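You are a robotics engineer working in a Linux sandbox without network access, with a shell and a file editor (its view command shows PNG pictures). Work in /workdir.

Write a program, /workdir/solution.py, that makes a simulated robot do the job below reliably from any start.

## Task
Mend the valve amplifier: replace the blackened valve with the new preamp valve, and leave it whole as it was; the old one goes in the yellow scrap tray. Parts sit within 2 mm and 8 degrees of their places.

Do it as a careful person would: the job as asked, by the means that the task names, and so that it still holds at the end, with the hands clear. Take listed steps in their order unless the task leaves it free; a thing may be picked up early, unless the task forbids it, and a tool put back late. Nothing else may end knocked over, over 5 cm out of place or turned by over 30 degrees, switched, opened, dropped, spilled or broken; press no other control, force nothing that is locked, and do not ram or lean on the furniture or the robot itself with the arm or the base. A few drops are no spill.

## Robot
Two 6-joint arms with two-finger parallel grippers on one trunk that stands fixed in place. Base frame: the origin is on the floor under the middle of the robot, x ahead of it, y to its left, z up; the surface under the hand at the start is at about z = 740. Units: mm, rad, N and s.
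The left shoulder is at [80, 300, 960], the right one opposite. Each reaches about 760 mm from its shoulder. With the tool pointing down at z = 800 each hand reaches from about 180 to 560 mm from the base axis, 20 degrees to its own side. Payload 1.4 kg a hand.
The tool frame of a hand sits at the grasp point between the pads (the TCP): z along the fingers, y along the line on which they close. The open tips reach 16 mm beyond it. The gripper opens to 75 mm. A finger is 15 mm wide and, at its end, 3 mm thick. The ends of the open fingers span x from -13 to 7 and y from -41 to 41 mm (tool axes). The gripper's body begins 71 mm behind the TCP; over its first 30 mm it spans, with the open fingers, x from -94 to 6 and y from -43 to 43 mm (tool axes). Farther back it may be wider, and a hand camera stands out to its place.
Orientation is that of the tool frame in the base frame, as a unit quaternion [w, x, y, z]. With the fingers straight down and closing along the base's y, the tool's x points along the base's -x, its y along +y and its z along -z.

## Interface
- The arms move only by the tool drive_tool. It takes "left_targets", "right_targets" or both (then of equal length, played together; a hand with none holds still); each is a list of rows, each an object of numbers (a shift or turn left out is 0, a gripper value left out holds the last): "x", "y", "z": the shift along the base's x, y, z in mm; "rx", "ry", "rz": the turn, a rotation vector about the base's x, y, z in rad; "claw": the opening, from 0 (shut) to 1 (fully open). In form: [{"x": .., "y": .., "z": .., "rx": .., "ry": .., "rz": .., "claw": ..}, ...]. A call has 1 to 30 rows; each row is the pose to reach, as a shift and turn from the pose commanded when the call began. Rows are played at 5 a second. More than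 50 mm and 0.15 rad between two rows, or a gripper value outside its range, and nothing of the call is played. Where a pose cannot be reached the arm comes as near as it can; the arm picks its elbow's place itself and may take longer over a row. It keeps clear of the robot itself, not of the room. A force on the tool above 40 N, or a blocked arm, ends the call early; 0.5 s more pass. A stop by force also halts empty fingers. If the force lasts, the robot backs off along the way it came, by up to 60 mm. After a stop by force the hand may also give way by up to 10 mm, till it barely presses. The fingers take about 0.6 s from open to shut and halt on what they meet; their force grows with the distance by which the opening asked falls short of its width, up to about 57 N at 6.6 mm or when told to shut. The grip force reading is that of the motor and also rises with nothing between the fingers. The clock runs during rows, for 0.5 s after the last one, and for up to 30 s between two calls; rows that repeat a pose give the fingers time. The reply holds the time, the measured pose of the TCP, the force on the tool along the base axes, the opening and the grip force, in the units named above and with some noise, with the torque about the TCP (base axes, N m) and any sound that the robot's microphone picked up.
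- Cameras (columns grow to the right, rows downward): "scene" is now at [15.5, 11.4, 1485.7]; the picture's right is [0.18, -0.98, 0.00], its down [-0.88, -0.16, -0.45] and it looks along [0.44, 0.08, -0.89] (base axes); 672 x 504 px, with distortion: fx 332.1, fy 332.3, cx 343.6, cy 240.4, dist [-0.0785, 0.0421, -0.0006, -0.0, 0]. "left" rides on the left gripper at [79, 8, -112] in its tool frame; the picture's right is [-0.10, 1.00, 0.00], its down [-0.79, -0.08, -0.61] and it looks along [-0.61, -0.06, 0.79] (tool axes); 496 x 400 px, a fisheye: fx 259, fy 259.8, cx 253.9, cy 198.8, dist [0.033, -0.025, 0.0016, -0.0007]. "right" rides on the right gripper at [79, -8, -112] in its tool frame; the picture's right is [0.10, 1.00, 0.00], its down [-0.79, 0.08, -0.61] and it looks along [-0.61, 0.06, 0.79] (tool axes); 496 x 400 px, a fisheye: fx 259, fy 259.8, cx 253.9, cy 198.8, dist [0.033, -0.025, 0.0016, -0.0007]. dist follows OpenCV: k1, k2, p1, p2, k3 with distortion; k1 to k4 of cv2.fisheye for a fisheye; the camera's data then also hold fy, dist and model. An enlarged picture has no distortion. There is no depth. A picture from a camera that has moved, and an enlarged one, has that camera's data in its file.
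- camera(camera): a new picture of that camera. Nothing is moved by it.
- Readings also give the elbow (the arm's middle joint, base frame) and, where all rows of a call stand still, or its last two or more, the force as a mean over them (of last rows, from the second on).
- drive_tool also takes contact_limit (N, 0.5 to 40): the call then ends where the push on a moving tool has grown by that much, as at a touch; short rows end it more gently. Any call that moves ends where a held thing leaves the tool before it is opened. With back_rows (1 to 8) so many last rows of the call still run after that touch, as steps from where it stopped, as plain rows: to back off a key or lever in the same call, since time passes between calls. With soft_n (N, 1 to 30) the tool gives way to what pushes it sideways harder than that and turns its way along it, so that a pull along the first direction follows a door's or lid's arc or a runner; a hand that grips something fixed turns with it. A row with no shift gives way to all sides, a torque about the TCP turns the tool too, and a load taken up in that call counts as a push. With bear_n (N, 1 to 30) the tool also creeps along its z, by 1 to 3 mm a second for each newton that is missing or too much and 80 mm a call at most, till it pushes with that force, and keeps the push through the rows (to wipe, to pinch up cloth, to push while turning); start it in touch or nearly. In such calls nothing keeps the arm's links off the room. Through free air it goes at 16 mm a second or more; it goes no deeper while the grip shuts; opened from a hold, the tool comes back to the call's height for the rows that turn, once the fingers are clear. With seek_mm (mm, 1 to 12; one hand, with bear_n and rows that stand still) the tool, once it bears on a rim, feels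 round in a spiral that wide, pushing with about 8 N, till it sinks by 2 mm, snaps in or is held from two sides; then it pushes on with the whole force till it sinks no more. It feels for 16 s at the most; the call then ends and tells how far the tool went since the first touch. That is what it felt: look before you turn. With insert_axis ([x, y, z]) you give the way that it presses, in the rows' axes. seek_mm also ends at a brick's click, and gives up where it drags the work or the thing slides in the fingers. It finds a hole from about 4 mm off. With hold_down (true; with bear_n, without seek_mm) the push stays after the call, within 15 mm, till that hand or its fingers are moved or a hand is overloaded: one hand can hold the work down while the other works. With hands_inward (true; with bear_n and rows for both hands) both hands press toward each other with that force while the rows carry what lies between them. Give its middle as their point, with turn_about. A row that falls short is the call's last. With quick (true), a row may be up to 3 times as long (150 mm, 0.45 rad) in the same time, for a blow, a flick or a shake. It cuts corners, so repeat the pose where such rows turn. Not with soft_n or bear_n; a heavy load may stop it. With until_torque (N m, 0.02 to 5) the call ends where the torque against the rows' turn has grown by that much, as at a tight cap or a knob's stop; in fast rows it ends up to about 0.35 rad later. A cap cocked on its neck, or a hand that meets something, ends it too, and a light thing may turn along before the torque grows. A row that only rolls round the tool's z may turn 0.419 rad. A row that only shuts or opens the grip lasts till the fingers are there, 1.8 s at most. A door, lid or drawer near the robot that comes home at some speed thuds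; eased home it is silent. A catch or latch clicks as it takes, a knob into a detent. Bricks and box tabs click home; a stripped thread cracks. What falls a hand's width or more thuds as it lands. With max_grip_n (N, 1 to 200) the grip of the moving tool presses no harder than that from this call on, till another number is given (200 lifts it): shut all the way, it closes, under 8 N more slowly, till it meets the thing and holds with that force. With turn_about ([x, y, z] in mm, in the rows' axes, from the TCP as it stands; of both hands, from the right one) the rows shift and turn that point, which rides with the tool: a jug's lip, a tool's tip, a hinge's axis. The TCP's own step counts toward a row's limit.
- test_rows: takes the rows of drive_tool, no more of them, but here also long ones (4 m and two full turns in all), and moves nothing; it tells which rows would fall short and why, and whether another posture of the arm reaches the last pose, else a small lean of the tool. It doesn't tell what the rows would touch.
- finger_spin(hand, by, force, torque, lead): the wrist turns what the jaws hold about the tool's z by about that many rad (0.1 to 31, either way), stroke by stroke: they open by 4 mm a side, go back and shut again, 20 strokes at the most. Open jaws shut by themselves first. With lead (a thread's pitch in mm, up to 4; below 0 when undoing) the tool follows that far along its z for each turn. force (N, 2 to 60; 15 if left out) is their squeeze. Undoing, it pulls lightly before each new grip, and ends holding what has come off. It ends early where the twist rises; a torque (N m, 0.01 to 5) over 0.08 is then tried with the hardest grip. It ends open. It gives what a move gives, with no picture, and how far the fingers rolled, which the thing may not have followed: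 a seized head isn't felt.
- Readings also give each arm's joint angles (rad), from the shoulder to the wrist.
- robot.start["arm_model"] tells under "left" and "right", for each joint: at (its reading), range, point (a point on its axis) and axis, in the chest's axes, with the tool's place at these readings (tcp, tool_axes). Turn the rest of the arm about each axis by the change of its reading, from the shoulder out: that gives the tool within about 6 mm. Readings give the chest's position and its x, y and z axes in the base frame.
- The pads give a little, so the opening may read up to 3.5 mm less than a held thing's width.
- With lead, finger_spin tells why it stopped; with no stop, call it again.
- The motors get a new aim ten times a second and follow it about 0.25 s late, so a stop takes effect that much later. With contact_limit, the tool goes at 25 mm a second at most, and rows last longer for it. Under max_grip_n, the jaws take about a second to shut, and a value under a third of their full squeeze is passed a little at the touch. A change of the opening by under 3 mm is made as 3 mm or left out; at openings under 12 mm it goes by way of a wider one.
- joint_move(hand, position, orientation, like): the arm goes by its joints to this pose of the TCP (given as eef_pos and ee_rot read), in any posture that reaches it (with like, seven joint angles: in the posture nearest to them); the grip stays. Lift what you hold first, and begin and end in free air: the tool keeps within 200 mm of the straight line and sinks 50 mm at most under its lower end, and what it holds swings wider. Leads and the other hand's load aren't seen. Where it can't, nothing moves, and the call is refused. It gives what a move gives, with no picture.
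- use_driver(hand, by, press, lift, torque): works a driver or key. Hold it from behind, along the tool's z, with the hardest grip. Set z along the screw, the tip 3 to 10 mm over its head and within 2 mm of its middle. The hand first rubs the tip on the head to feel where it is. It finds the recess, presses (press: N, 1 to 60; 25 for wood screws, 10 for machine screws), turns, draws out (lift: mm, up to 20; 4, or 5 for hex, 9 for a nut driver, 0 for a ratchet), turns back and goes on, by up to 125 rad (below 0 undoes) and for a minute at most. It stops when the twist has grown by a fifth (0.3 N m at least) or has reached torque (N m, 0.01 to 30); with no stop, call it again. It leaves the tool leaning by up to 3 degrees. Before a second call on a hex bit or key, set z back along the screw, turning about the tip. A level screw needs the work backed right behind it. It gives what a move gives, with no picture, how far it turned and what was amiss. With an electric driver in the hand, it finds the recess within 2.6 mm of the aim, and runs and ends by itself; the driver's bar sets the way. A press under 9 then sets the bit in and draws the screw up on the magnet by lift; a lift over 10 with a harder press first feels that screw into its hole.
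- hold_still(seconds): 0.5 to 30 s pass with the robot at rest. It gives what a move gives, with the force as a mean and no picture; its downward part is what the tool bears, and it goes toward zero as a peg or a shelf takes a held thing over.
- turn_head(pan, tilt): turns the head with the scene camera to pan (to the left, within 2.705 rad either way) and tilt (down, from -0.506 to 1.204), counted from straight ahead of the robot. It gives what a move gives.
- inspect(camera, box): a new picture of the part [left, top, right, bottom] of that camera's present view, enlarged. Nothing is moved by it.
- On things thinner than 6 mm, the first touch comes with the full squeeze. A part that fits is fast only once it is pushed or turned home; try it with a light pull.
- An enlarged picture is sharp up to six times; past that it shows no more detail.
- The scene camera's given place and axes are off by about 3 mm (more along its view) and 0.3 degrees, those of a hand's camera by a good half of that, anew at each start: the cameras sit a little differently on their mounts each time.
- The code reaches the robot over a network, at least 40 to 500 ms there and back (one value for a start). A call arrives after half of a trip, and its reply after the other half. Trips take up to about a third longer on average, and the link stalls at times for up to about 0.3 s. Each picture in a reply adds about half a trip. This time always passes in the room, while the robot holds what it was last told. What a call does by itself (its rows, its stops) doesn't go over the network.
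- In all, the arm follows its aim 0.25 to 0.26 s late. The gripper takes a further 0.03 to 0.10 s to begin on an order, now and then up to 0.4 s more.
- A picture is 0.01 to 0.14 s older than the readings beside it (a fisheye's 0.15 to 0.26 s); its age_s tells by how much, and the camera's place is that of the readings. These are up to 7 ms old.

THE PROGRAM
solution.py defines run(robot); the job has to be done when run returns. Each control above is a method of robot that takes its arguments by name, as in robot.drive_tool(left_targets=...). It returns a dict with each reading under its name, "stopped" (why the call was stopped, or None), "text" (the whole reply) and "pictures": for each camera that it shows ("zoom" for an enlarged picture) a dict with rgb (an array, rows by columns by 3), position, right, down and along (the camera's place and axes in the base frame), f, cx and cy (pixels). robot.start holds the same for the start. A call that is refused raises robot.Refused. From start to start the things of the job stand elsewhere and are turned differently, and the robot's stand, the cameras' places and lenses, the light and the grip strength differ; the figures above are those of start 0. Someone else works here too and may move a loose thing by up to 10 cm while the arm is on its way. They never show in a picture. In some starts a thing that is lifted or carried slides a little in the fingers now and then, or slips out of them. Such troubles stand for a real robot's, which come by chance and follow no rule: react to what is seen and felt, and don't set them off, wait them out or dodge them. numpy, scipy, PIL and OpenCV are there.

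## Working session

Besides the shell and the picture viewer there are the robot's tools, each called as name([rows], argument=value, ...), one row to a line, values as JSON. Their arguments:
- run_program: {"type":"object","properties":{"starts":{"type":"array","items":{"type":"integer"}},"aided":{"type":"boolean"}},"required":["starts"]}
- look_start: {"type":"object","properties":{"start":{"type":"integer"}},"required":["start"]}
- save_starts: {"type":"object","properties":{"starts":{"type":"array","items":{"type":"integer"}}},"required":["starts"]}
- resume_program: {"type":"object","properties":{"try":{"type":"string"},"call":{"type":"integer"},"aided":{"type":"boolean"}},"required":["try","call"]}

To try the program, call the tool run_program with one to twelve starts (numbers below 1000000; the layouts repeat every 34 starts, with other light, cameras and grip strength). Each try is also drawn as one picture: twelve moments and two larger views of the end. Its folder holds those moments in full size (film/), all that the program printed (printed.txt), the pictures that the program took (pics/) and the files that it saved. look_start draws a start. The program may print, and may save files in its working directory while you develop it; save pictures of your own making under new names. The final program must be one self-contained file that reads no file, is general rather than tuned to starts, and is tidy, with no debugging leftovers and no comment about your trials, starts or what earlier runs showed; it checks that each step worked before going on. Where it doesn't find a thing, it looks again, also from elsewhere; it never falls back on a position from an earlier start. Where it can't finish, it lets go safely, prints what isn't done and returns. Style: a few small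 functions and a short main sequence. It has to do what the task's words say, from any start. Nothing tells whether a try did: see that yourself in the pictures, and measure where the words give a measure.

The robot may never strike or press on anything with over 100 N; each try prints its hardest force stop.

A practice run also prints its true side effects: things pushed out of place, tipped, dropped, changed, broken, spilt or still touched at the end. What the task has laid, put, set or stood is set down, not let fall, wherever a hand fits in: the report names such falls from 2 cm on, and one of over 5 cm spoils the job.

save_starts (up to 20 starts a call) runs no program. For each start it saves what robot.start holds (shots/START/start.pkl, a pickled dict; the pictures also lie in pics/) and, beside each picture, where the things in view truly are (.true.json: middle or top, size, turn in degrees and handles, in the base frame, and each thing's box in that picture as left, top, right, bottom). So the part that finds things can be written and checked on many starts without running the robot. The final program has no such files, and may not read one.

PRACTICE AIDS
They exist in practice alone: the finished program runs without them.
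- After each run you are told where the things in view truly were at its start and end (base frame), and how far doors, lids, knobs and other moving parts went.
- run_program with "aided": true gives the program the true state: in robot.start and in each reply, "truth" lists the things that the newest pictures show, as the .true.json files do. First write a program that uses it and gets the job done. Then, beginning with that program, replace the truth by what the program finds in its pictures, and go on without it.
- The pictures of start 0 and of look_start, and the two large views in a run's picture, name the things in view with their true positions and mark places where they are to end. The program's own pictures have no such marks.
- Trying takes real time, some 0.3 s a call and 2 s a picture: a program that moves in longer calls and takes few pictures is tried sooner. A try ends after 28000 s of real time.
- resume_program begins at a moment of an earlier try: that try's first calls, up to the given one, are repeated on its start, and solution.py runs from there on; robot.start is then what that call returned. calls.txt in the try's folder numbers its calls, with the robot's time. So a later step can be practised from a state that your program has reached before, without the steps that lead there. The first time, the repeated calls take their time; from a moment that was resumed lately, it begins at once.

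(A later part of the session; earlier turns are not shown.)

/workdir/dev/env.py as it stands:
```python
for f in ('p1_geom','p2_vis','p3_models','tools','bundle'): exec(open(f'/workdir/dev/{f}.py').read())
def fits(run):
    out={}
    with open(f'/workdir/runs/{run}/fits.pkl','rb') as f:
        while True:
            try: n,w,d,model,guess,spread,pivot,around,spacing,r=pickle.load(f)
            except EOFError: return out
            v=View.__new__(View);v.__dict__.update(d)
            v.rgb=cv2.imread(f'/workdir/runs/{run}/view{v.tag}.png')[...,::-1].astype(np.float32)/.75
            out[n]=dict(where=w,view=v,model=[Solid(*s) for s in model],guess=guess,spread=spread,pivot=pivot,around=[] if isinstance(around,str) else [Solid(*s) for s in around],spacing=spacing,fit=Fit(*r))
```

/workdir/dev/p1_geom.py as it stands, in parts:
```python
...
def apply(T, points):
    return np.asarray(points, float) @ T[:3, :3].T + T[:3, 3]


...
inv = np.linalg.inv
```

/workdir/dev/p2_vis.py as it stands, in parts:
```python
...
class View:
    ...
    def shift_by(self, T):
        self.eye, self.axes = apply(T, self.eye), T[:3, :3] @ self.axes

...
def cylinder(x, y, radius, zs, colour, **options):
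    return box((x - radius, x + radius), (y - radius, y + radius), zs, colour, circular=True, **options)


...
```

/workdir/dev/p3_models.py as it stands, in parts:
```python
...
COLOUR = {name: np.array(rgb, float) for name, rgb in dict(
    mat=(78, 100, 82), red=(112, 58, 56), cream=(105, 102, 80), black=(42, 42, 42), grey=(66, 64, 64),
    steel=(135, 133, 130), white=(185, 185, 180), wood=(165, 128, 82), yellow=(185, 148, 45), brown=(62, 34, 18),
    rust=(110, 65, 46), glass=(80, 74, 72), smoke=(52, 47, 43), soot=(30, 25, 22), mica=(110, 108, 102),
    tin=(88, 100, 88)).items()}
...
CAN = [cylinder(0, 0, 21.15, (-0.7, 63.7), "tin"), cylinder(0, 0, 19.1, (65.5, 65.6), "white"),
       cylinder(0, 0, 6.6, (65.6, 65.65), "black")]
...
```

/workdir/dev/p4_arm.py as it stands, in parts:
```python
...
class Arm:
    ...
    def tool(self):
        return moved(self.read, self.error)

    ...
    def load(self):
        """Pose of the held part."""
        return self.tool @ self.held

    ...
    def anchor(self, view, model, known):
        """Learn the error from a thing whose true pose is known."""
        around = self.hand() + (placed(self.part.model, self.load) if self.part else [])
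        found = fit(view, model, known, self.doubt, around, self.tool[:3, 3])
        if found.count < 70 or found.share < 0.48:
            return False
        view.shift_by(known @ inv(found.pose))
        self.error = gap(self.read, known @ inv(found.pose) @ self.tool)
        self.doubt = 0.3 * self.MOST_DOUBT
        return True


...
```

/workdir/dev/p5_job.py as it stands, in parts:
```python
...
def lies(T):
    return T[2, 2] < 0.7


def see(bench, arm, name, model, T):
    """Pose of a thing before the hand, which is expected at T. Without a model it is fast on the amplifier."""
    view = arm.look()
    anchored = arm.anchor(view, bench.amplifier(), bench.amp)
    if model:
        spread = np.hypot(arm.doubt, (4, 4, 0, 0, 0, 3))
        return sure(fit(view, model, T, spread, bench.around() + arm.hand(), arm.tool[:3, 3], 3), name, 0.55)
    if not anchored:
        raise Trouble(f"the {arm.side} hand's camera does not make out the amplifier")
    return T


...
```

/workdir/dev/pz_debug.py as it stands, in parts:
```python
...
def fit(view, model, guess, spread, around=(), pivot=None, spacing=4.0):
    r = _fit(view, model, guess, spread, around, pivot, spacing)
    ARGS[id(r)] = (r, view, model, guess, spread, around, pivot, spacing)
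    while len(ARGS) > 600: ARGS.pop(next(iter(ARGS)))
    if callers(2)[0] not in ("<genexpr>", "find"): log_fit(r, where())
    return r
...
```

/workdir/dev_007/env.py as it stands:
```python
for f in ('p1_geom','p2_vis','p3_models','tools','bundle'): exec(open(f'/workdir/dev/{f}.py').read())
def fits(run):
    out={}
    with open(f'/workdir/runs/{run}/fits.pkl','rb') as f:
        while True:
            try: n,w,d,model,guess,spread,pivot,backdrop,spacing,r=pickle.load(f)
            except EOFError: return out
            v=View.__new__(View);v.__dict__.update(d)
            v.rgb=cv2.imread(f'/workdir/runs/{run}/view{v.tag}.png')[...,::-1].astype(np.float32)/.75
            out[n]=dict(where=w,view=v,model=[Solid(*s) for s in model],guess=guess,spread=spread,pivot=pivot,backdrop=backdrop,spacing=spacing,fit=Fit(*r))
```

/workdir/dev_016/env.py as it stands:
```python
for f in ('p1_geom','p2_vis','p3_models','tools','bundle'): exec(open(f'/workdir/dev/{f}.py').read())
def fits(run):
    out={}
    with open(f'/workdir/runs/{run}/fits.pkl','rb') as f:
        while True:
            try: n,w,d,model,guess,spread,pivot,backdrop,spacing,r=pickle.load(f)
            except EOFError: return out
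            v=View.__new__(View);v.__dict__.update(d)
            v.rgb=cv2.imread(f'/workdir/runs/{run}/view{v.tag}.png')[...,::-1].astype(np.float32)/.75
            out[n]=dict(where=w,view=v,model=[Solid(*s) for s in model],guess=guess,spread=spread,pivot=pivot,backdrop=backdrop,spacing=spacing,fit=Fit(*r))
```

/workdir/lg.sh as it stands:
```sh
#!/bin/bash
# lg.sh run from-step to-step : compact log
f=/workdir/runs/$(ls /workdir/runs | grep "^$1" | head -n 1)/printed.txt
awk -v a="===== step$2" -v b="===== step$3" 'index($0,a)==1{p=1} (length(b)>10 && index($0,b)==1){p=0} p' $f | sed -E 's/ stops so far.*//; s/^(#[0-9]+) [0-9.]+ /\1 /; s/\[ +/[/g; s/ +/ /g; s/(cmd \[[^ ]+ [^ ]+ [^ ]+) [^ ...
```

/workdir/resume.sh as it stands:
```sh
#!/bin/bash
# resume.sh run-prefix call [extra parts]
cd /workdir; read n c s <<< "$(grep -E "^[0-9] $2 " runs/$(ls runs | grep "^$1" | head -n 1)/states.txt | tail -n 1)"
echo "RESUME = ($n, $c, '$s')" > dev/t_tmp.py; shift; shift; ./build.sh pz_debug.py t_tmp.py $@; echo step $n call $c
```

```bash
cd /workdir && cat > dev/t21.py <<'EOF'
exec(open('/workdir/dev/env.py').read())
F=fits('017_start12')
for col in [(135,133,130),(110,108,102),(100,98,96),(88,100,88),(80,74,72),(90,86,84),(100,95,92)]:
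  COLOUR['x']=np.array(col,float)
  for r0,rnd in ((21.15,1),(21.15,2)):
    M=[cylinder(0, 0, r0, (-0.7, 65.6), "x", rounding=rnd), CAN[2]]
    out=[]
    for n in (25,30,35,27,32,38,46):
        f=F[n]
        r=fit(f['view'],M,f['guess'],f['spread'],f['around'],f['pivot'],f['spacing'])
        out.append('%.2f/%d %s'%(r.share,r.count,np.round(apply(r.pose,(0,0,32))).astype(int)))
    print(col,rnd,*out)
EOF
python3 dev/t21.py
```

```text
(135, 133, 130) 1 0.58/99 [249 180 758] 0.58/101 [250 180 759] 0.55/96 [250 181 759] 0.33/47 [248 175 755] 0.33/46 [248 175 755] 0.27/38 [248 177 756] 0.47/54 [247 178 760]
(135, 133, 130) 2 0.61/102 [249 180 758] 0.59/101 [249 180 759] 0.58/99 [250 181 760] 0.37/45 [248 175 756] 0.39/47 [248 176 756] 0.30/40 [248 177 757] 0.30/42 [248 176 757]
(110, 108, 102) 1 0.58/98 [249 180 758] 0.51/96 [249 180 760] 0.50/90 [249 181 760] 0.35/50 [249 175 755] 0.40/52 [249 175 755] 0.33/42 [249 176 756] 0.49/56 [247 178 760]
(110, 108, 102) 2 0.59/99 [249 180 758] 0.53/97 [249 180 759] 0.42/87 [250 181 760] 0.37/48 [249 175 756] 0.42/52 [249 175 756] 0.35/45 [249 177 757] 0.30/43 [248 175 757]
(100, 98, 96) 1 0.44/78 [248 179 760] 0.44/85 [249 180 761] 0.22/51 [249 180 762] 0.38/51 [249 175 755] 0.39/50 [249 175 755] 0.39/46 [249 176 755] 0.34/48 [248 175 756]
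(100, 98, 96) 2 0.59/91 [249 179 759] 0.55/93 [249 180 760] 0.42/66 [249 179 762] 0.39/47 [249 175 756] 0.42/51 [249 175 756] 0.39/50 [249 177 756] 0.38/49 [248 175 757]
(88, 100, 88) 1 0.00/0 [253 180 762] 0.00/0 [248 180 763] 0.00/0 [248 180 763] 0.81/17 [248 178 758] 0.53/13 [247 179 759] 0.65/16 [250 180 759] 0.81/16 [248 178 758]
(88, 100, 88) 2 0.00/0 [253 180 762] 0.00/0 [248 180 763] 0.00/0 [248 180 763] 0.81/17 [248 178 758] 0.53/13 [247 179 759] 0.65/16 [250 180 759] 0.81/16 [248 178 758]
(80, 74, 72) 1 0.44/62 [248 179 762] 0.43/62 [248 180 763] 0.38/61 [247 180 763] 0.43/63 [249 174 754] 0.48/61 [249 175 754] 0.50/61 [250 176 755] 0.48/67 [249 174 754]
(80, 74, 72) 2 0.45/63 [248 179 762] 0.45/62 [248 180 763] 0.41/58 [248 179 762] 0.46/64 [249 175 755] 0.43/56 [249 175 756] 0.46/56 [249 176 756] 0.46/63 [249 175 756]
(90, 86, 84) 1 0.44/59 [248 179 762] 0.44/61 [248 180 763] 0.39/53 [247 179 762] 0.40/54 [249 174 754] 0.45/57 [249 175 755] 0.45/52 [250 176 754] 0.40/56 [249 175 755]
(90, 86, 84) 2 0.46/62 [248 179 761] 0.45/61 [248 180 763] 0.34/54 [247 181 762] 0.41/49 [249 175 755] 0.40/53 [249 175 756] 0.44/54 [249 177 756] 0.40/52 [249 175 756]
(100, 95, 92) 1 0.43/59 [248 179 762] 0.45/67 [248 180 762] 0.35/57 [249 179 763] 0.38/52 [249 175 755] 0.42/53 [249 175 755] 0.41/48 [250 176 755] 0.36/49 [248 175 756]
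(100, 95, 92) 2 0.48/67 [248 179 761] 0.49/70 [248 180 762] 0.37/58 [249 179 762] 0.37/48 [249 175 756] 0.40/51 [249 175 756] 0.39/49 [249 177 756] 0.38/48 [248 175 757]
```

```bash
cd /workdir && cat > dev/t21.py <<'EOF'
exec(open('/workdir/dev/env.py').read())
F=fits('017_start12')
for col in [(135,133,130),(110,108,102),(80,74,72)]:
  COLOUR['x']=np.array(col,float)
  for r0,rnd,zs,hole in ((20.5,2,(-0.7,65.6),1),(20,2,(-0.7,65.6),1),(19.3,2,(-0.7,65.6),1),(20,3,(0,64.5),1),(20,3,(0,64),0)):
    M=[cylinder(0, 0, r0, zs, "x", rounding=rnd), CAN[2]][:1+hole]
    out=[]
    for n in (25,30,35,27,32,38,46):
        f=F[n]
        r=fit(f['view'],M,f['guess'],f['spread'],f['around'],f['pivot'],f['spacing'])
        out.append('%.2f/%d %s'%(r.share,r.count,np.round(apply(r.pose,(0,0,32))).astype(int)))
    print(col,r0,rnd,zs,hole,*out)
EOF
python3 dev/t21.py
```

```text
(135, 133, 130) 20.5 2 (-0.7, 65.6) 1 0.62/102 [248 178 763] 0.51/96 [248 179 763] 0.47/93 [248 180 764] 0.39/49 [249 176 757] 0.37/49 [249 176 757] 0.35/47 [249 177 758] 0.33/45 [250 173 753]
(135, 133, 130) 20 2 (-0.7, 65.6) 1 0.48/70 [249 179 762] 0.54/75 [248 180 761] 0.55/72 [250 181 762] 0.37/45 [249 176 757] 0.46/51 [250 176 757] 0.36/44 [249 178 758] 0.39/50 [250 172 753]
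(135, 133, 130) 19.3 2 (-0.7, 65.6) 1 0.59/89 [251 179 760] 0.55/83 [251 180 761] 0.53/87 [251 180 761] 0.38/50 [250 175 757] 0.53/62 [250 176 758] 0.36/41 [250 178 759] 0.41/55 [251 173 754]
(135, 133, 130) 20 3 (0, 64.5) 1 0.48/75 [249 178 764] 0.46/70 [248 179 764] 0.46/72 [248 180 764] 0.43/47 [250 172 753] 0.52/55 [248 179 762] 0.23/34 [252 174 756] 0.45/50 [250 172 754]
(135, 133, 130) 20 3 (0, 64) 0 0.48/70 [248 178 765] 0.48/71 [247 179 764] 0.47/73 [248 180 765] 0.50/45 [250 173 755] 0.47/44 [250 173 755] 0.33/31 [250 177 759] 0.49/42 [250 173 756]
(110, 108, 102) 20.5 2 (-0.7, 65.6) 1 0.62/101 [248 178 763] 0.52/95 [248 180 764] 0.48/87 [249 179 763] 0.39/51 [249 176 757] 0.41/52 [249 176 757] 0.43/53 [250 177 757] 0.32/47 [249 176 758]
(110, 108, 102) 20 2 (-0.7, 65.6) 1 0.47/63 [250 178 760] 0.43/61 [250 179 761] 0.56/73 [250 180 761] 0.40/49 [249 176 758] 0.49/53 [250 176 757] 0.40/49 [250 178 758] 0.31/40 [249 176 758]
(110, 108, 102) 19.3 2 (-0.7, 65.6) 1 0.78/99 [251 179 759] 0.55/83 [251 180 761] 0.62/91 [251 180 761] 0.42/51 [250 176 759] 0.49/59 [250 177 759] 0.41/49 [250 178 760] 0.37/54 [251 173 755]
(110, 108, 102) 20 3 (0, 64.5) 1 0.50/79 [248 178 764] 0.50/80 [249 179 764] 0.52/76 [249 180 763] 0.49/54 [251 171 753] 0.54/57 [248 179 762] 0.34/49 [251 174 755] 0.43/53 [250 172 754]
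(110, 108, 102) 20 3 (0, 64) 0 0.49/74 [248 178 765] 0.49/71 [248 179 765] 0.52/73 [249 180 765] 0.45/46 [250 173 755] 0.46/45 [250 173 755] 0.40/41 [250 176 758] 0.45/45 [251 172 754]
(80, 74, 72) 20.5 2 (-0.7, 65.6) 1 0.48/64 [248 179 762] 0.48/64 [249 180 762] 0.34/60 [247 179 762] 0.43/63 [249 175 757] 0.43/53 [249 176 757] 0.44/59 [250 177 757] 0.44/64 [249 176 758]
(80, 74, 72) 20 2 (-0.7, 65.6) 1 0.47/66 [250 179 759] 0.52/69 [250 180 761] 0.48/67 [250 180 761] 0.42/58 [249 176 758] 0.45/55 [249 176 758] 0.44/58 [250 178 758] 0.43/61 [249 176 759]
(80, 74, 72) 19.3 2 (-0.7, 65.6) 1 0.76/102 [251 180 758] 0.69/90 [251 180 760] 0.62/88 [251 181 760] 0.49/56 [249 178 761] 0.47/56 [250 177 760] 0.39/49 [250 178 760] 0.41/52 [248 177 761]
(80, 74, 72) 20 3 (0, 64.5) 1 0.51/87 [248 178 764] 0.49/83 [249 179 764] 0.52/84 [249 180 764] 0.51/64 [249 178 762] 0.58/64 [249 179 763] 0.56/62 [249 180 763] 0.44/62 [248 178 763]
(80, 74, 72) 20 3 (0, 64) 0 0.49/81 [248 178 765] 0.49/78 [248 179 765] 0.50/83 [248 180 766] 0.45/53 [249 176 759] 0.42/49 [249 177 760] 0.63/56 [249 180 762] 0.49/55 [249 175 759]
```

```bash
cd /workdir && python3 - <<'EOF'
import re
p='dev/p4_arm.py';s=open(p).read()
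old=s[s.index("        found = fit(view, model, known, self.doubt, around, self.tool[:3, 3])"):s.index("        view.shift_by(known @ inv(found.pose))")]
new='''        for spread in (self.doubt, 1.5 * self.MOST_DOUBT, 2.2 * self.MOST_DOUBT):
            found = fit(view, model, known, spread, around, self.tool[:3, 3])
            if found.count >= 70 and found.share >= 0.48:
                break
        else:
            return False
'''
s=s.replace(old,new);open(p,'w').write(s)
p='dev/p5_job.py';s=open(p).read()
s=s.replace("arm.tool[:3, 3], 3), name, 0.55)","arm.tool[:3, 3], 3), name, 0.25 if lies(T) else 0.55)")
open(p,'w').write(s)
EOF
./resume.sh 017_start12 66
```

```text
step 1 call 66
```

resume_program(try="017_start12", call=66, aided=true)

```text
start 12: the program crashed; ended at 109 s after 2 calls; force stops 0; side effects: none; picture: runs/018_start12/film.png
truly, at the start (base frame, mm): valve cage middle [377.0, 30.0, 861.0], turned -90.0 degrees; preamp valve middle [423.0, 269.0, 784.0], turned -87.0 degrees; power valve middle [377.0, 30.0, 833.0], turned -90.0 degrees; rectifier valve middle [377.0, -40.0, 829.0], turned -90.0 degrees; shield can middle [377.0, 100.0, 835.0], turned -90.0 degrees; yellow scrap tray top [444.0, -244.0, 744.0], turned -80.0 degrees; valve stand middle [423.0, 269.0, 752.0], turned -87.0 degrees; yellow scrap tray middle [444.0, -244.0, 755.0], turned -80.0 degrees; valve amplifier middle [400.0, 30.0, 800.0], turned -90.0 degrees; leaflet middle [642.0, 49.0, 873.0], turned -86.0 degrees
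truly, at the end (base frame, mm): valve cage middle [244.0, -143.0, 799.0], turned -90.0 degrees; preamp valve middle [423.0, 269.0, 784.0], turned -87.0 degrees; power valve middle [377.0, 30.0, 833.0], turned -90.0 degrees; rectifier valve middle [377.0, -40.0, 829.0], turned -90.0 degrees; shield can middle [245.0, 180.0, 760.0], turned -165.0 degrees; blackened valve middle [377.0, 100.0, 824.0], turned -90.0 degrees; yellow scrap tray top [444.0, -244.0, 744.0], turned -80.0 degrees; valve stand middle [423.0, 269.0, 752.0], turned -87.0 degrees; yellow scrap tray middle [444.0, -244.0, 755.0], turned -80.0 degrees; valve amplifier middle [400.0, 30.0, 800.0], turned -90.0 degrees
===== step1 after call 66 cpu 0
--- survey step1 after call 66
#67 104.8 l move<rise<travel<park<survey tool [263.4 142.7 949.2] cmd [ 0.   0.  32.8 -0.   0.   0. ] short [ 1.  -0.6  0.8  0.1  0.1  0.1] F [ 0.   0.2 -2.2] w 0.0 12.7
#68 108.6 l move<travel<park<survey<survey tool [268.2 419.  949.8] cmd [  6.6 277.3   0.8  -2.1   3.3  74.6] short [ 1.8  1.   0.2 -0.1 -0.4  0.2] F [-2.  -0.9 -1.8] w 0.0 12.7
Traceback (most recent call last):
  File "solution.py", line 1008, in run
    _run(robot)
    ~~~~^^^^^^^
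  File "solution.py", line 895, in run
    if not complete(bench, part, deliver, is_done):
           ~~~~~~~~^^^^^^^^^^^^^^^^^^^^^^^^^^^^^^^
  File "solution.py", line 994, in complete
    return _complete(bench, *a)
  File "solution.py", line 862, in complete
    survey(bench)
    ~~~~~~^^^^^^^
  File "solution.py", line 998, in survey
    _survey(bench)
    ~~~~~~~^^^^^^^
  File "solution.py", line 573, in survey
    eye = bench.robot.start["pictures"]["scene"]["position"]
          ~~~~~~~~~~~~~~~~~~~~~~~~~~~~~^^^^^^^^^
KeyError: 'scene'
```

```bash
cd /workdir && python3 - <<'EOF'
p='dev/p5_job.py';s=open(p).read()
s=s.replace('''    eye = bench.robot.start["pictures"]["scene"]["position"]
    bench.robot.turn_head(pan=(0.05, 0.25, -0.15)[bench.setbacks % 3], tilt=float(np.arctan2(eye[2] - 780, 430 - eye[0])))
''','''    bench.robot.turn_head(pan=(0.05, 0.25, -0.15)[bench.setbacks % 3], tilt=1.04)
''')
open(p,'w').write(s)
EOF
python3 - <<'EOF'
import json,glob,numpy as np
for r in sorted(glob.glob('/workdir/runs/017_*'))+sorted(glob.glob('/workdir/runs/014_*')):
    f=sorted(glob.glob(r+'/pics/*_scene.json'))
    e=json.load(open(f[0]))['position'];print(r[-12:],e,round(np.arctan2(e[2]-780,430-e[0]),3))
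EOF
./resume.sh 017_start12 66
```

```text
/017_start12 [9.8, -2.7, 1480.2] 1.03
/017_start19 [30.5, 20.2, 1505.3] 1.067
s/017_start2 [31.1, -7.0, 1502.7] 1.066
/017_start36 [12.5, 12.4, 1483.2] 1.035
s/014_start0 [15.5, 11.4, 1485.7] 1.04
s/014_start1 [21.9, 14.9, 1492.6] 1.051
/014_start10 [22.2, -2.1, 1491.2] 1.05
/014_start11 [25.0, -1.0, 1494.4] 1.055
/014_start12 [9.8, -2.7, 1480.2] 1.03
/014_start13 [25.4, -1.7, 1494.8] 1.056
s/014_start3 [20.3, -0.2, 1489.2] 1.047
s/014_start4 [28.3, 2.4, 1498.5] 1.061
s/014_start5 [21.1, 6.5, 1490.3] 1.048
s/014_start7 [22.4, 3.8, 1491.5] 1.051
s/014_start8 [20.4, -0.5, 1489.3] 1.047
s/014_start9 [20.0, -24.6, 1493.6] 1.049
step 1 call 66
```

resume_program(try="017_start12", call=66, aided=true)

```text
start 12: the program ran to its end; ended at 511 s after 224 calls; force stops 5, the hardest at 46 N; side effects: none; picture: runs/019_start12/film.png
truly, at the start (base frame, mm): valve cage middle [377.0, 30.0, 861.0], turned -90.0 degrees; preamp valve middle [423.0, 269.0, 784.0], turned -87.0 degrees; power valve middle [377.0, 30.0, 833.0], turned -90.0 degrees; rectifier valve middle [377.0, -40.0, 829.0], turned -90.0 degrees; shield can middle [377.0, 100.0, 835.0], turned -90.0 degrees; yellow scrap tray top [444.0, -244.0, 744.0], turned -80.0 degrees; valve stand middle [423.0, 269.0, 752.0], turned -87.0 degrees; yellow scrap tray middle [444.0, -244.0, 755.0], turned -80.0 degrees; valve amplifier middle [400.0, 30.0, 800.0], turned -90.0 degrees; leaflet middle [642.0, 49.0, 873.0], turned -86.0 degrees
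truly, at the end (base frame, mm): valve cage middle [244.0, -143.0, 799.0], turned -90.0 degrees; preamp valve middle [425.0, 271.0, 784.0], turned -86.0 degrees; power valve middle [377.0, 30.0, 833.0], turned -90.0 degrees; rectifier valve middle [377.0, -40.0, 829.0], turned -90.0 degrees; shield can middle [300.0, 321.0, 760.0], turned -151.0 degrees; blackened valve middle [377.0, 100.0, 824.0], turned -90.0 degrees; yellow scrap tray top [444.0, -244.0, 744.0], turned -80.0 degrees; valve stand middle [426.0, 271.0, 752.0], turned -87.0 degrees; yellow scrap tray middle [444.0, -244.0, 755.0], turned -80.0 degrees; valve amplifier middle [400.0, 30.0, 800.0], turned -90.0 degrees
```

```bash
cd /workdir && ./lg.sh 019_start12 1 | cut -c1-210 | sed -n 5,112p
```

```text
 truth cage [244, -143, 799] 0 0; preamp [423, 269, 784] 3 0; power [377, 30, 833] 0 0; rectifier [377, -40, 829] 0 0; shield [245, 180, 760] -75 90; blackened [377, 100, 824] 0 0; stand [423, 269, 752] 3 0; ye
 fit1 survey<survey [380.9 30.5 803.5 0. 0. 0.2] d [0.1 0.1 -0.1 0. 0. -0. ] share 0.81 n 402
 fit2 best<look_for<locate [241.2 212.2 758.6 58.1 75.7 -58.1] d [-11.7 -0.8 -4. 0. 0. 14.8] share 0.53 n 98
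 fit3 best<look_for<locate [257.9 149.5 759.1 -80.2 61.5 80.2] d [8.6 1.7 -3.5 -0. -0. 14.8] share 0.47 n 93
 fit4 best<look_for<locate [396.2 143.4 824.1 -0.1 90. 0.1] d [-1.2 -11.6 -0.5 0. -0. -0.1] share 0.16 n 42
 fit5 best<look_for<locate [320.6 500.4 741.4 0. 0. -69.8] d [0.5 -0.8 -0. 0. 0. -0. ] share 0.06 n 8
 fit6 best<locate [241.2 212.2 758.6 58.1 75.7 -58.1] d [-11.7 -0.8 -4. 0. 0. 14.8] share 0.53 n 98
#76 l move<travel<fetch [252.6 172.7 949.9] cmd [-16.7 -245. 0.2] short [-1.1 1.3 0.1] F [-1.4 1. -1.2] w 57.6 0.0
#77 l move<travel<fetch [250.6 176.2 826.9] cmd [-1.1 1.3 -125.4] short [0.9 -2.2 -2.4] F [-0.4 0.5 1.9] w 57.6 0.0
 truth leaflet [642, 49, 873] 4 0
 fit7 anchor<see<fetch [383.3 32.3 797.9 0.2 0.5 1.2] d [2.4 1.8 -5.6 0.2 0.5 1. ] share 0.52 n 124
 fit8 see<fetch [240.4 207.8 755.5 57.6 75.9 -57.8] d [-0.8 -4.4 -3.1 -0.2 0. 0.5] share 0.35 n 43
#79 l move<settle<fetch [252.1 170.1 786.9] cmd [0.7 -7. -44.5] short [-1.1 -0.4 -0.4] F [0.5 0.5 1.3] w 57.6 0.1
 fit9 anchor<see<fetch [379. 30.3 804.2 -0.5 -0.1 0.2] d [-1.9 -0.3 0.7 -0.5 -0.1 0. ] share 0.57 n 94
 fit10 see<fetch [242.6 201.7 759.7 58.3 75.6 -58.5] d [2.2 -6. 4.2 0.1 0.1 -0.9] share 0.28 n 38
#81 l move<settle<fetch [253.3 164.3 765.4] cmd [-1.4 -7.1 -21.9] short [-0.7 -0.8 0.4] F [0.4 -0.7 0.7] w 57.6 0.0
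#82 l set_opening<fetch [254.1 163.4 765.1] cmd [0. 0. 0.] short [-0.8 0.9 0.3] F [-1.5 2. 0.4] w 40.1 27.9
#83 l move<fetch [254.4 163.3 771.5] cmd [0. 0. 8.] short [-0.3 0.1 1.6] F [2.3 -0.8 -2.3] w 40.1 27.8
#84 l move<fetch [253.9 163.7 781.6] cmd [-0.3 0.1 9.6] short [0.2 -0.3 -0.5] F [1. -0.9 -2.4] w 40.1 27.7
#85 l move<fetch [253.1 164.3 793.8] cmd [0.2 -0.3 13.5] short [1. -0.9 1.3] F [0.4 -0.2 -2.6] w 40.1 28.5
#86 l move<rise<travel<lay_ready [254.7 163.3 909.8] cmd [0. 0. 114.8] short [-1.6 1. -1.2] F [0.7 0.3 -2.5] w 40.1 28.1
#87 l move<travel<lay_ready [282.3 349.3 908.6] cmd [29.1 185.4 -1.] short [1.5 -0.6 0.2] F [-2.3 -0.6 0.2] w 40.1 28.3
#88 l move<travel<lay_ready [305.6 315.1 908.7] cmd [22.7 -34.5 -0.1] short [-0.6 -0.3 -0.2] F [2.2 0. -0.7] w 40.1 28.8
#89 l move<travel<lay_ready [303.6 312.2 829.6] cmd [-0.6 -0.3 -80.7] short [1.4 2.6 -1.6] F [0.1 0.1 1.4] w 40.1 28.1
#90 l move<settle<set_down<lay_ready [303.7 315.9 791.9] cmd [1.4 2.6 -37.6] short [1.3 -1.1 0.1] F [0.1 0. 1.6] w 40.1 27.1
#91 l lower<set_down<lay_ready [304.5 315.2 788.9] cmd [0.5 -0.5 -3.] short [-0.3 0.2 0.] F [-2.5 -0.7 1.1] w 40.1 28.5
#92 l lower<set_down<lay_ready [305.4 315.3 785.9] cmd [0.2 -0.2 -3.] short [-0.7 -0.3 0.] F [-1.2 -0.6 0.6] w 40.1 28.3
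#93 l lower<set_down<lay_ready [305.1 315. 782.6] cmd [-0.2 -0.2 -3.] short [0.1 0.1 0.3] F [-1. 0. 1.4] w 40.1 28.3
#94 l lower<set_down<lay_ready [304.7 315.2 780.2] cmd [-0. -0.1 -3.] short [0.4 -0.3 -0.6] F [-2.9 0.1 1.5] w 40.1 28.0
#95 l lower<set_down<lay_ready [305.6 315.6 777.5] cmd [0.1 -0.2 -3.] short [-0.8 -0.6 -0.3] F [0.1 -0.3 0.8] w 40.1 28.2
#96 l lower<set_down<lay_ready [306. 314.7 774.4] cmd [-0.2 -0.3 -3.] short [-0.6 0.6 0.1] F [-0.3 0.4 1.5] w 40.1 27.5
#97 l lower<set_down<lay_ready [305.8 314.7 771.6] cmd [-0.4 0. -3.] short [-0.2 0. -0.2] F [-0.2 -0.4 1.7] w 40.1 28.3
#98 l lower<set_down<lay_ready [305.5 314.3 768.4] cmd [-0.3 0. -3.] short [-0. 0.4 0.2] F [0. 0.4 1.2] w 40.1 27.9
#99 l lower<set_down<lay_ready [305.6 314.5 766.1] cmd [-0.2 0.2 -3.] short [-0.3 -0. -0.7] F [-0.1 1.1 1.4] w 40.1 28.3
#100 l lower<set_down<lay_ready [304.6 315.1 763.3] cmd [-0.2 0.1 -3.] short [0.8 -0.5 -0.2] F [-2.2 0.3 10.9] w 40.1 28.3
#101 l let_go<set_down<lay_ready [305. 314.7 764.8] cmd [0. 0. 4.4] short [-0.4 0.4 2.9] F [1.5 0.4 -3. ] w 40.1 27.9
#102 l set_opening<let_go<set_down<lay_ready [305.1 314.9 764.8] cmd [0. 0. 0.] short [-0.1 -0.2 0.] F [0.4 0.5 -2.3] w 58.1 0.1
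#103 l move<let_go<set_down<lay_ready [304.7 315.1 824.2] cmd [0. 0. 60.] short [0.4 -0.2 0.6] F [-0.1 -0.3 -1.7] w 58.1 0.1
--- survey step1 after call 103
#104 l move<rise<travel<park<survey [305.3 314.8 950.5] cmd [0. 0. 125.8] short [-0.6 0.3 -0.5] F [1.2 -0.3 -1.8] w 58.1 0.1
#105 l move<travel<park<survey<survey [267.9 420.6 951. ] cmd [-35.3 105.2 -0.5] short [2.1 -0.6 -1.] F [1.3 0.9 1.6] w 58.1 0.0
 truth shield [287, 321, 760] -60 90
 fit11 survey<survey [380.9 30.5 803.4 0. 0. 0.2] d [0. 0. -0. 0. 0. 0.] share 0.81 n 407
 fit12 best<look_for<locate [307.6 294.1 757.8 -90.7 52.4 90.7] d [12.5 6.1 -4.7 -0. 0. 29.8] share 0.70 n 108
#110 l move<travel<fetch [289.7 326.1 948.7] cmd [20. -92.3 -1.] short [-1.8 2.2 1.3] F [-1.9 -0.2 -1.1] w 58.1 0.1
#111 l move<travel<fetch [287.6 329.7 825.9] cmd [-1.8 2.2 -124.8] short [0.3 -1.4 -2.] F [0.2 0.2 1.1] w 58.1 0.1
 fit13 anchor<see<fetch [385.9 32.3 793. 2.2 -0.4 -0.5] d [5. 1.7 -10.4 2.2 -0.4 -0.7] share 0.56 n 43
 fit14 anchor<see<fetch [385.5 30.8 791.2 2.6 0.1 -1.1] d [4.6 0.3 -12.2 2.6 0.1 -1.4] share 0.62 n 47
 fit15 anchor<see<fetch [389.2 31.2 790.8 3.1 -0.9 0.2] d [8.4 0.7 -12.7 3.1 -0.9 -0.1] share 0.55 n 50
 fit16 see<fetch [319.2 292.5 749.3 -91.7 53.1 87.4] d [11.5 -1.6 -8.5 -1. -2.2 -1.5] share 0.45 n 52
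#113 l move<settle<fetch [298.8 328.8 778.8] cmd [12.6 -2.4 -46.8] short [1.4 -1.5 0.3] F [-0.1 0. 1.6] w 58.1 0.2
 fit17 anchor<see<fetch [380.9 30.5 803.4 0. 0. 0.2] d [0. 0. 0. 0. 0. 0.] share 0.00 n 0
 fit18 anchor<see<fetch [380.9 30.5 803.4 0. 0. 0.2] d [0. 0. 0. 0. 0. 0.] share 0.00 n 0
 fit19 anchor<see<fetch [380.9 30.5 803.4 0. 0. 0.2] d [0. 0. 0. 0. 0. 0.] share 0.00 n 0
 fit20 see<fetch [325.1 282.3 743. -94.9 54.3 85.9] d [5.9 -10.1 -6.3 -2.7 -1.4 0.6] share 0.30 n 41
#115 l move<settle<fetch [299.8 324.6 758.5] cmd [6.8 -11.6 -33.2] short [5.8 -7.4 -12.9] F [-0.5 -1.4 4.9] w 58.0 0.0 stopped in row 5 (left hand): the force on the tool passed its limit at 46 N (the readings 
Setback: the left arm was stopped: stopped in row 5 (left hand): the force on the passed its limit at 46 N (the readings are from after the stop); the commanded is now the measured one.
--- survey step1 after call 115
#116 l move<rise<travel<park<survey [298.6 325.2 950.5] cmd [0. 0. 191.5] short [1.2 -0.6 -0.5] F [0.5 -0.7 -2.2] w 58.1 0.0
#117 l move<travel<park<survey<survey [267.5 418.4 950.9] cmd [-28.6 94.8 -0.5] short [2.5 1.6 -0.9] F [0.5 1.6 1.5] w 58.1 0.0
 fit21 best<find<find<survey<survey [381.1 32.6 803.9 0. 0. 0.1] d [-3.9 -27.4 1.9 0. 0. 18.1] share 0.83 n 367
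 fit22 survey<survey [380.7 31.5 803.9 0. 0. 0.2] d [-0.4 -1.1 -0. 0. 0. 0.1] share 0.81 n 406
 fit23 best<look_for<locate [307.5 295. 758.8 -90.8 52.3 90.8] d [1.1 2.6 -4.2 0. 0. -0.1] share 0.65 n 104
#122 l move<travel<fetch [289.1 327.1 949.7] cmd [20.1 -89.3 -0.9] short [-1.5 2. 0.3] F [-2.3 0.2 -2. ] w 58.1 0.2
#123 l move<travel<fetch [286.7 329.8 833.2] cmd [-1.5 2. -117.8] short [0.9 -0.7 -1.3] F [0.1 0.5 0.8] w 58.1 0.1
 fit24 anchor<see<fetch [385.4 33.1 793.7 2.2 -0.6 -0.9] d [4.6 1.6 -10.2 2.2 -0.6 -1.1] share 0.82 n 57
 fit25 anchor<see<fetch [385.3 31.6 791.9 2.4 -0.2 -1.4] d [4.6 0.1 -12. 2.4 -0.2 -1.6] share 0.77 n 60
 fit26 anchor<see<fetch [385.8 29.8 790.1 2.6 -0. -1.6] d [5.1 -1.7 -13.8 2.6 -0. -1.8] share 0.75 n 61
 fit27 see<fetch [318.4 298.3 754.4 -91.4 47.6 93.9] d [10.9 3.4 -4.4 2.6 0.1 3.6] share 0.26 n 40
#125 l move<settle<fetch [295.8 330.5 792.3] cmd [9.8 1.1 -39.2] short [0.7 0.4 1.7] F [-1.7 1.2 1.4] w 58.1 0.1
 fit28 anchor<see<fetch [380.7 31.5 803.9 0. 0. 0.2] d [0. 0. 0. 0. 0. 0.] share 0.00 n 0
 fit29 anchor<see<fetch [380.7 31.5 803.9 0. 0. 0.2] d [0. 0. 0. 0. 0. 0.] share 0.00 n 0
 fit30 anchor<see<fetch [380.7 31.5 803.9 0. 0. 0.2] d [0. 0. 0. 0. 0. 0.] share 0.00 n 0
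 fit31 see<fetch [322.3 286.9 743.5 -91.3 52.6 88. ] d [3.9 -11.4 -10.9 -2.9 -1.9 -5.1] share 0.32 n 51
#127 l move<settle<fetch [299.3 327.5 755.7] cmd [7.4 -8.9 -43.6] short [3.9 -5.9 -7.] F [-2.3 -4.2 28.3] w 57.8 0.0
#128 l move<settle<fetch [299.1 327.7 756. ] cmd [3.9 -5.9 -7.] short [4.1 -6.1 -7.3] F [-0.3 -2.5 20.2] w 57.8 0.1 stopped in row 2 (left hand): the force on the tool passed its limit at 42 N (the readings are
Setback: the left arm was stopped: stopped in row 2 (left hand): the force on the passed its limit at 42 N (the readings are from after the stop); the commanded is now the measured one.
--- survey step1 after call 128
#129 l move<rise<travel<park<survey [294.8 328.6 945.5] cmd [0. 0. 194.] short [4.3 -0.9 4.5] F [0.2 -0.3 -1.6] w 58.1 0.1
#130 l move<travel<park<survey<survey [268.3 419.7 951.2] cmd [-24.8 91.4 4.5] short [1.7 0.3 -1.2] F [0.9 1.1 1.4] w 58.1 0.0
 fit32 best<find<find<survey<survey [381.4 30.2 803.3 0. 0. 0.3] d [1.4 0.2 1.3 0. 0. -5.7] share 0.82 n 363
 fit33 survey<survey [380.6 29.6 803.2 0. 0. 0.2] d [-0.8 -0.6 -0.1 0. 0. -0. ] share 0.80 n 399
 fit34 best<look_for<locate [307.3 293.2 757.6 -90.8 52.3 90.8] d [12.2 5.2 -4.8 -0. -0. 29.9] share 0.70 n 108
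#135 l move<travel<fetch [289.8 325.2 948.5] cmd [19.2 -92.3 -1.2] short [-2.3 2.2 1.5] F [-2. 0.4 -1.6] w 58.1 0.1
#136 l move<travel<fetch [284.8 327.5 838.4] cmd [-2.3 2.2 -110.9] short [2.7 -0.1 -0.8] F [0.3 0.1 1.8] w 58.1 0.0
 fit35 anchor<see<fetch [387.1 31.4 791.1 2.5 -1.1 -0.8] d [6.6 1.8 -12.1 2.5 -1.1 -1. ] share 0.89 n 60
 fit36 anchor<see<fetch [388. 28.1 787.2 3. -0.9 -1.1] d [7.5 -1.6 -16.1 3. -0.9 -1.4] share 0.92 n 61
 fit37 anchor<see<fetch [390.9 20.6 779. 3.7 -0.8 -1.2] d [10.4 -9. -24.2 3.7 -0.8 -1.5] share 0.93 n 64
 fit38 see<fetch [321.8 292.8 746. -90.5 51.3 88.7] d [14.4 -0.3 -11.5 0.9 -1.7 -1.2] share 0.48 n 61
#138 l move<settle<fetch [303. 327.3 791.7] cmd [17.7 -0.2 -47.3] short [-0.5 0. -0.6] F [0.7 0.1 0.1] w 58.1 0.1
 fit39 anchor<see<fetch [409.6 38.5 790.1 -0.2 8.9 5.9] d [29.1 8.9 -13.1 -0.2 8.8 5.6] share 0.48 n 21
 fit40 anchor<see<fetch [411. 39. 790.6 -0.4 9.2 6.2] d [30.4 9.4 -12.6 -0.4 9.2 6. ] share 0.68 n 25
 fit41 anchor<see<fetch [412. 39.7 791.4 -0.7 9.1 6.7] d [31.5 10.1 -11.8 -0.7 9.1 6.4] share 0.64 n 24
 fit42 see<fetch [322. 286. 745.5 -95.8 54.8 84.8] d [0.3 -6.9 -0.5 -5.4 -2.6 -0.1] share 0.35 n 47
#140 l move<settle<fetch [298.3 326.9 758.4] cmd [-0.4 -6.4 -44.3] short [4.3 -6. -11.] F [1.1 -1.7 3.3] w 58.0 0.0 stopped in row 6 (left hand): the force on the tool passed its limit at 46 N (the readings are
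Setback: the left arm was stopped: stopped in row 6 (left hand): the force on the passed its limit at 46 N (the readings are from after the stop); the commanded is now the measured one.
--- survey step1 after call 140
#141 l move<rise<travel<park<survey [297.9 325.7 949.7] cmd [0. 0. 191.6] short [0.4 1.2 0.3] F [-0.2 0.5 -1.2] w 58.1 0.0
#142 l move<travel<park<survey<survey [266. 420.6 952.8] cmd [-27.9 94.3 0.3] short [4. -0.6 -2.8] F [0. -0.3 -0.4] w 58.1 0.0
 fit43 best<find<find<survey<survey [381.3 31.3 804. 0. 0. 0.1] d [-3.7 1.3 2. 0. 0. 0.1] share 0.81 n 365
 fit44 survey<survey [380.9 30.5 803.5 0. 0. 0.2] d [-0.5 -0.8 -0.5 0. 0. 0.1] share 0.80 n 398
 fit45 best<look_for<locate [307.7 294.2 757.7 -90.8 52.3 90.8] d [1.3 1.8 -5. -0. -0. -0.1] share 0.68 n 107
#147 l move<travel<fetch [290.8 327.1 949.2] cmd [21.9 -92.2 -2.8] short [-2.9 1.3 0.8] F [-3.1 -0.1 -0.8] w 58.1 0.0
#148 l move<travel<fetch [286.6 327.8 824.9] cmd [-2.9 1.3 -125.5] short [1.3 0.6 -1.2] F [0.5 0.4 1.9] w 58.1 0.1
 fit46 anchor<see<fetch [386.1 32.9 794.4 2.1 -1.2 -0.1] d [5.2 2.4 -9.1 2.1 -1.2 -0.4] share 0.56 n 43
 fit47 anchor<see<fetch [386.8 31.2 791. 3.2 -0.6 -1. ] d [6. 0.6 -12.5 3.2 -0.6 -1.2] share 0.55 n 50
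 fit48 anchor<see<fetch [385.6 28.8 789.7 2.8 -0.2 -1.6] d [4.8 -1.8 -13.8 2.8 -0.1 -1.9] share 0.81 n 51
 fit49 see<fetch [318.6 294.9 752.6 -90.7 52. 88.6] d [11. 0.6 -5.1 0.3 -1.5 -1.3] share 0.47 n 54
```

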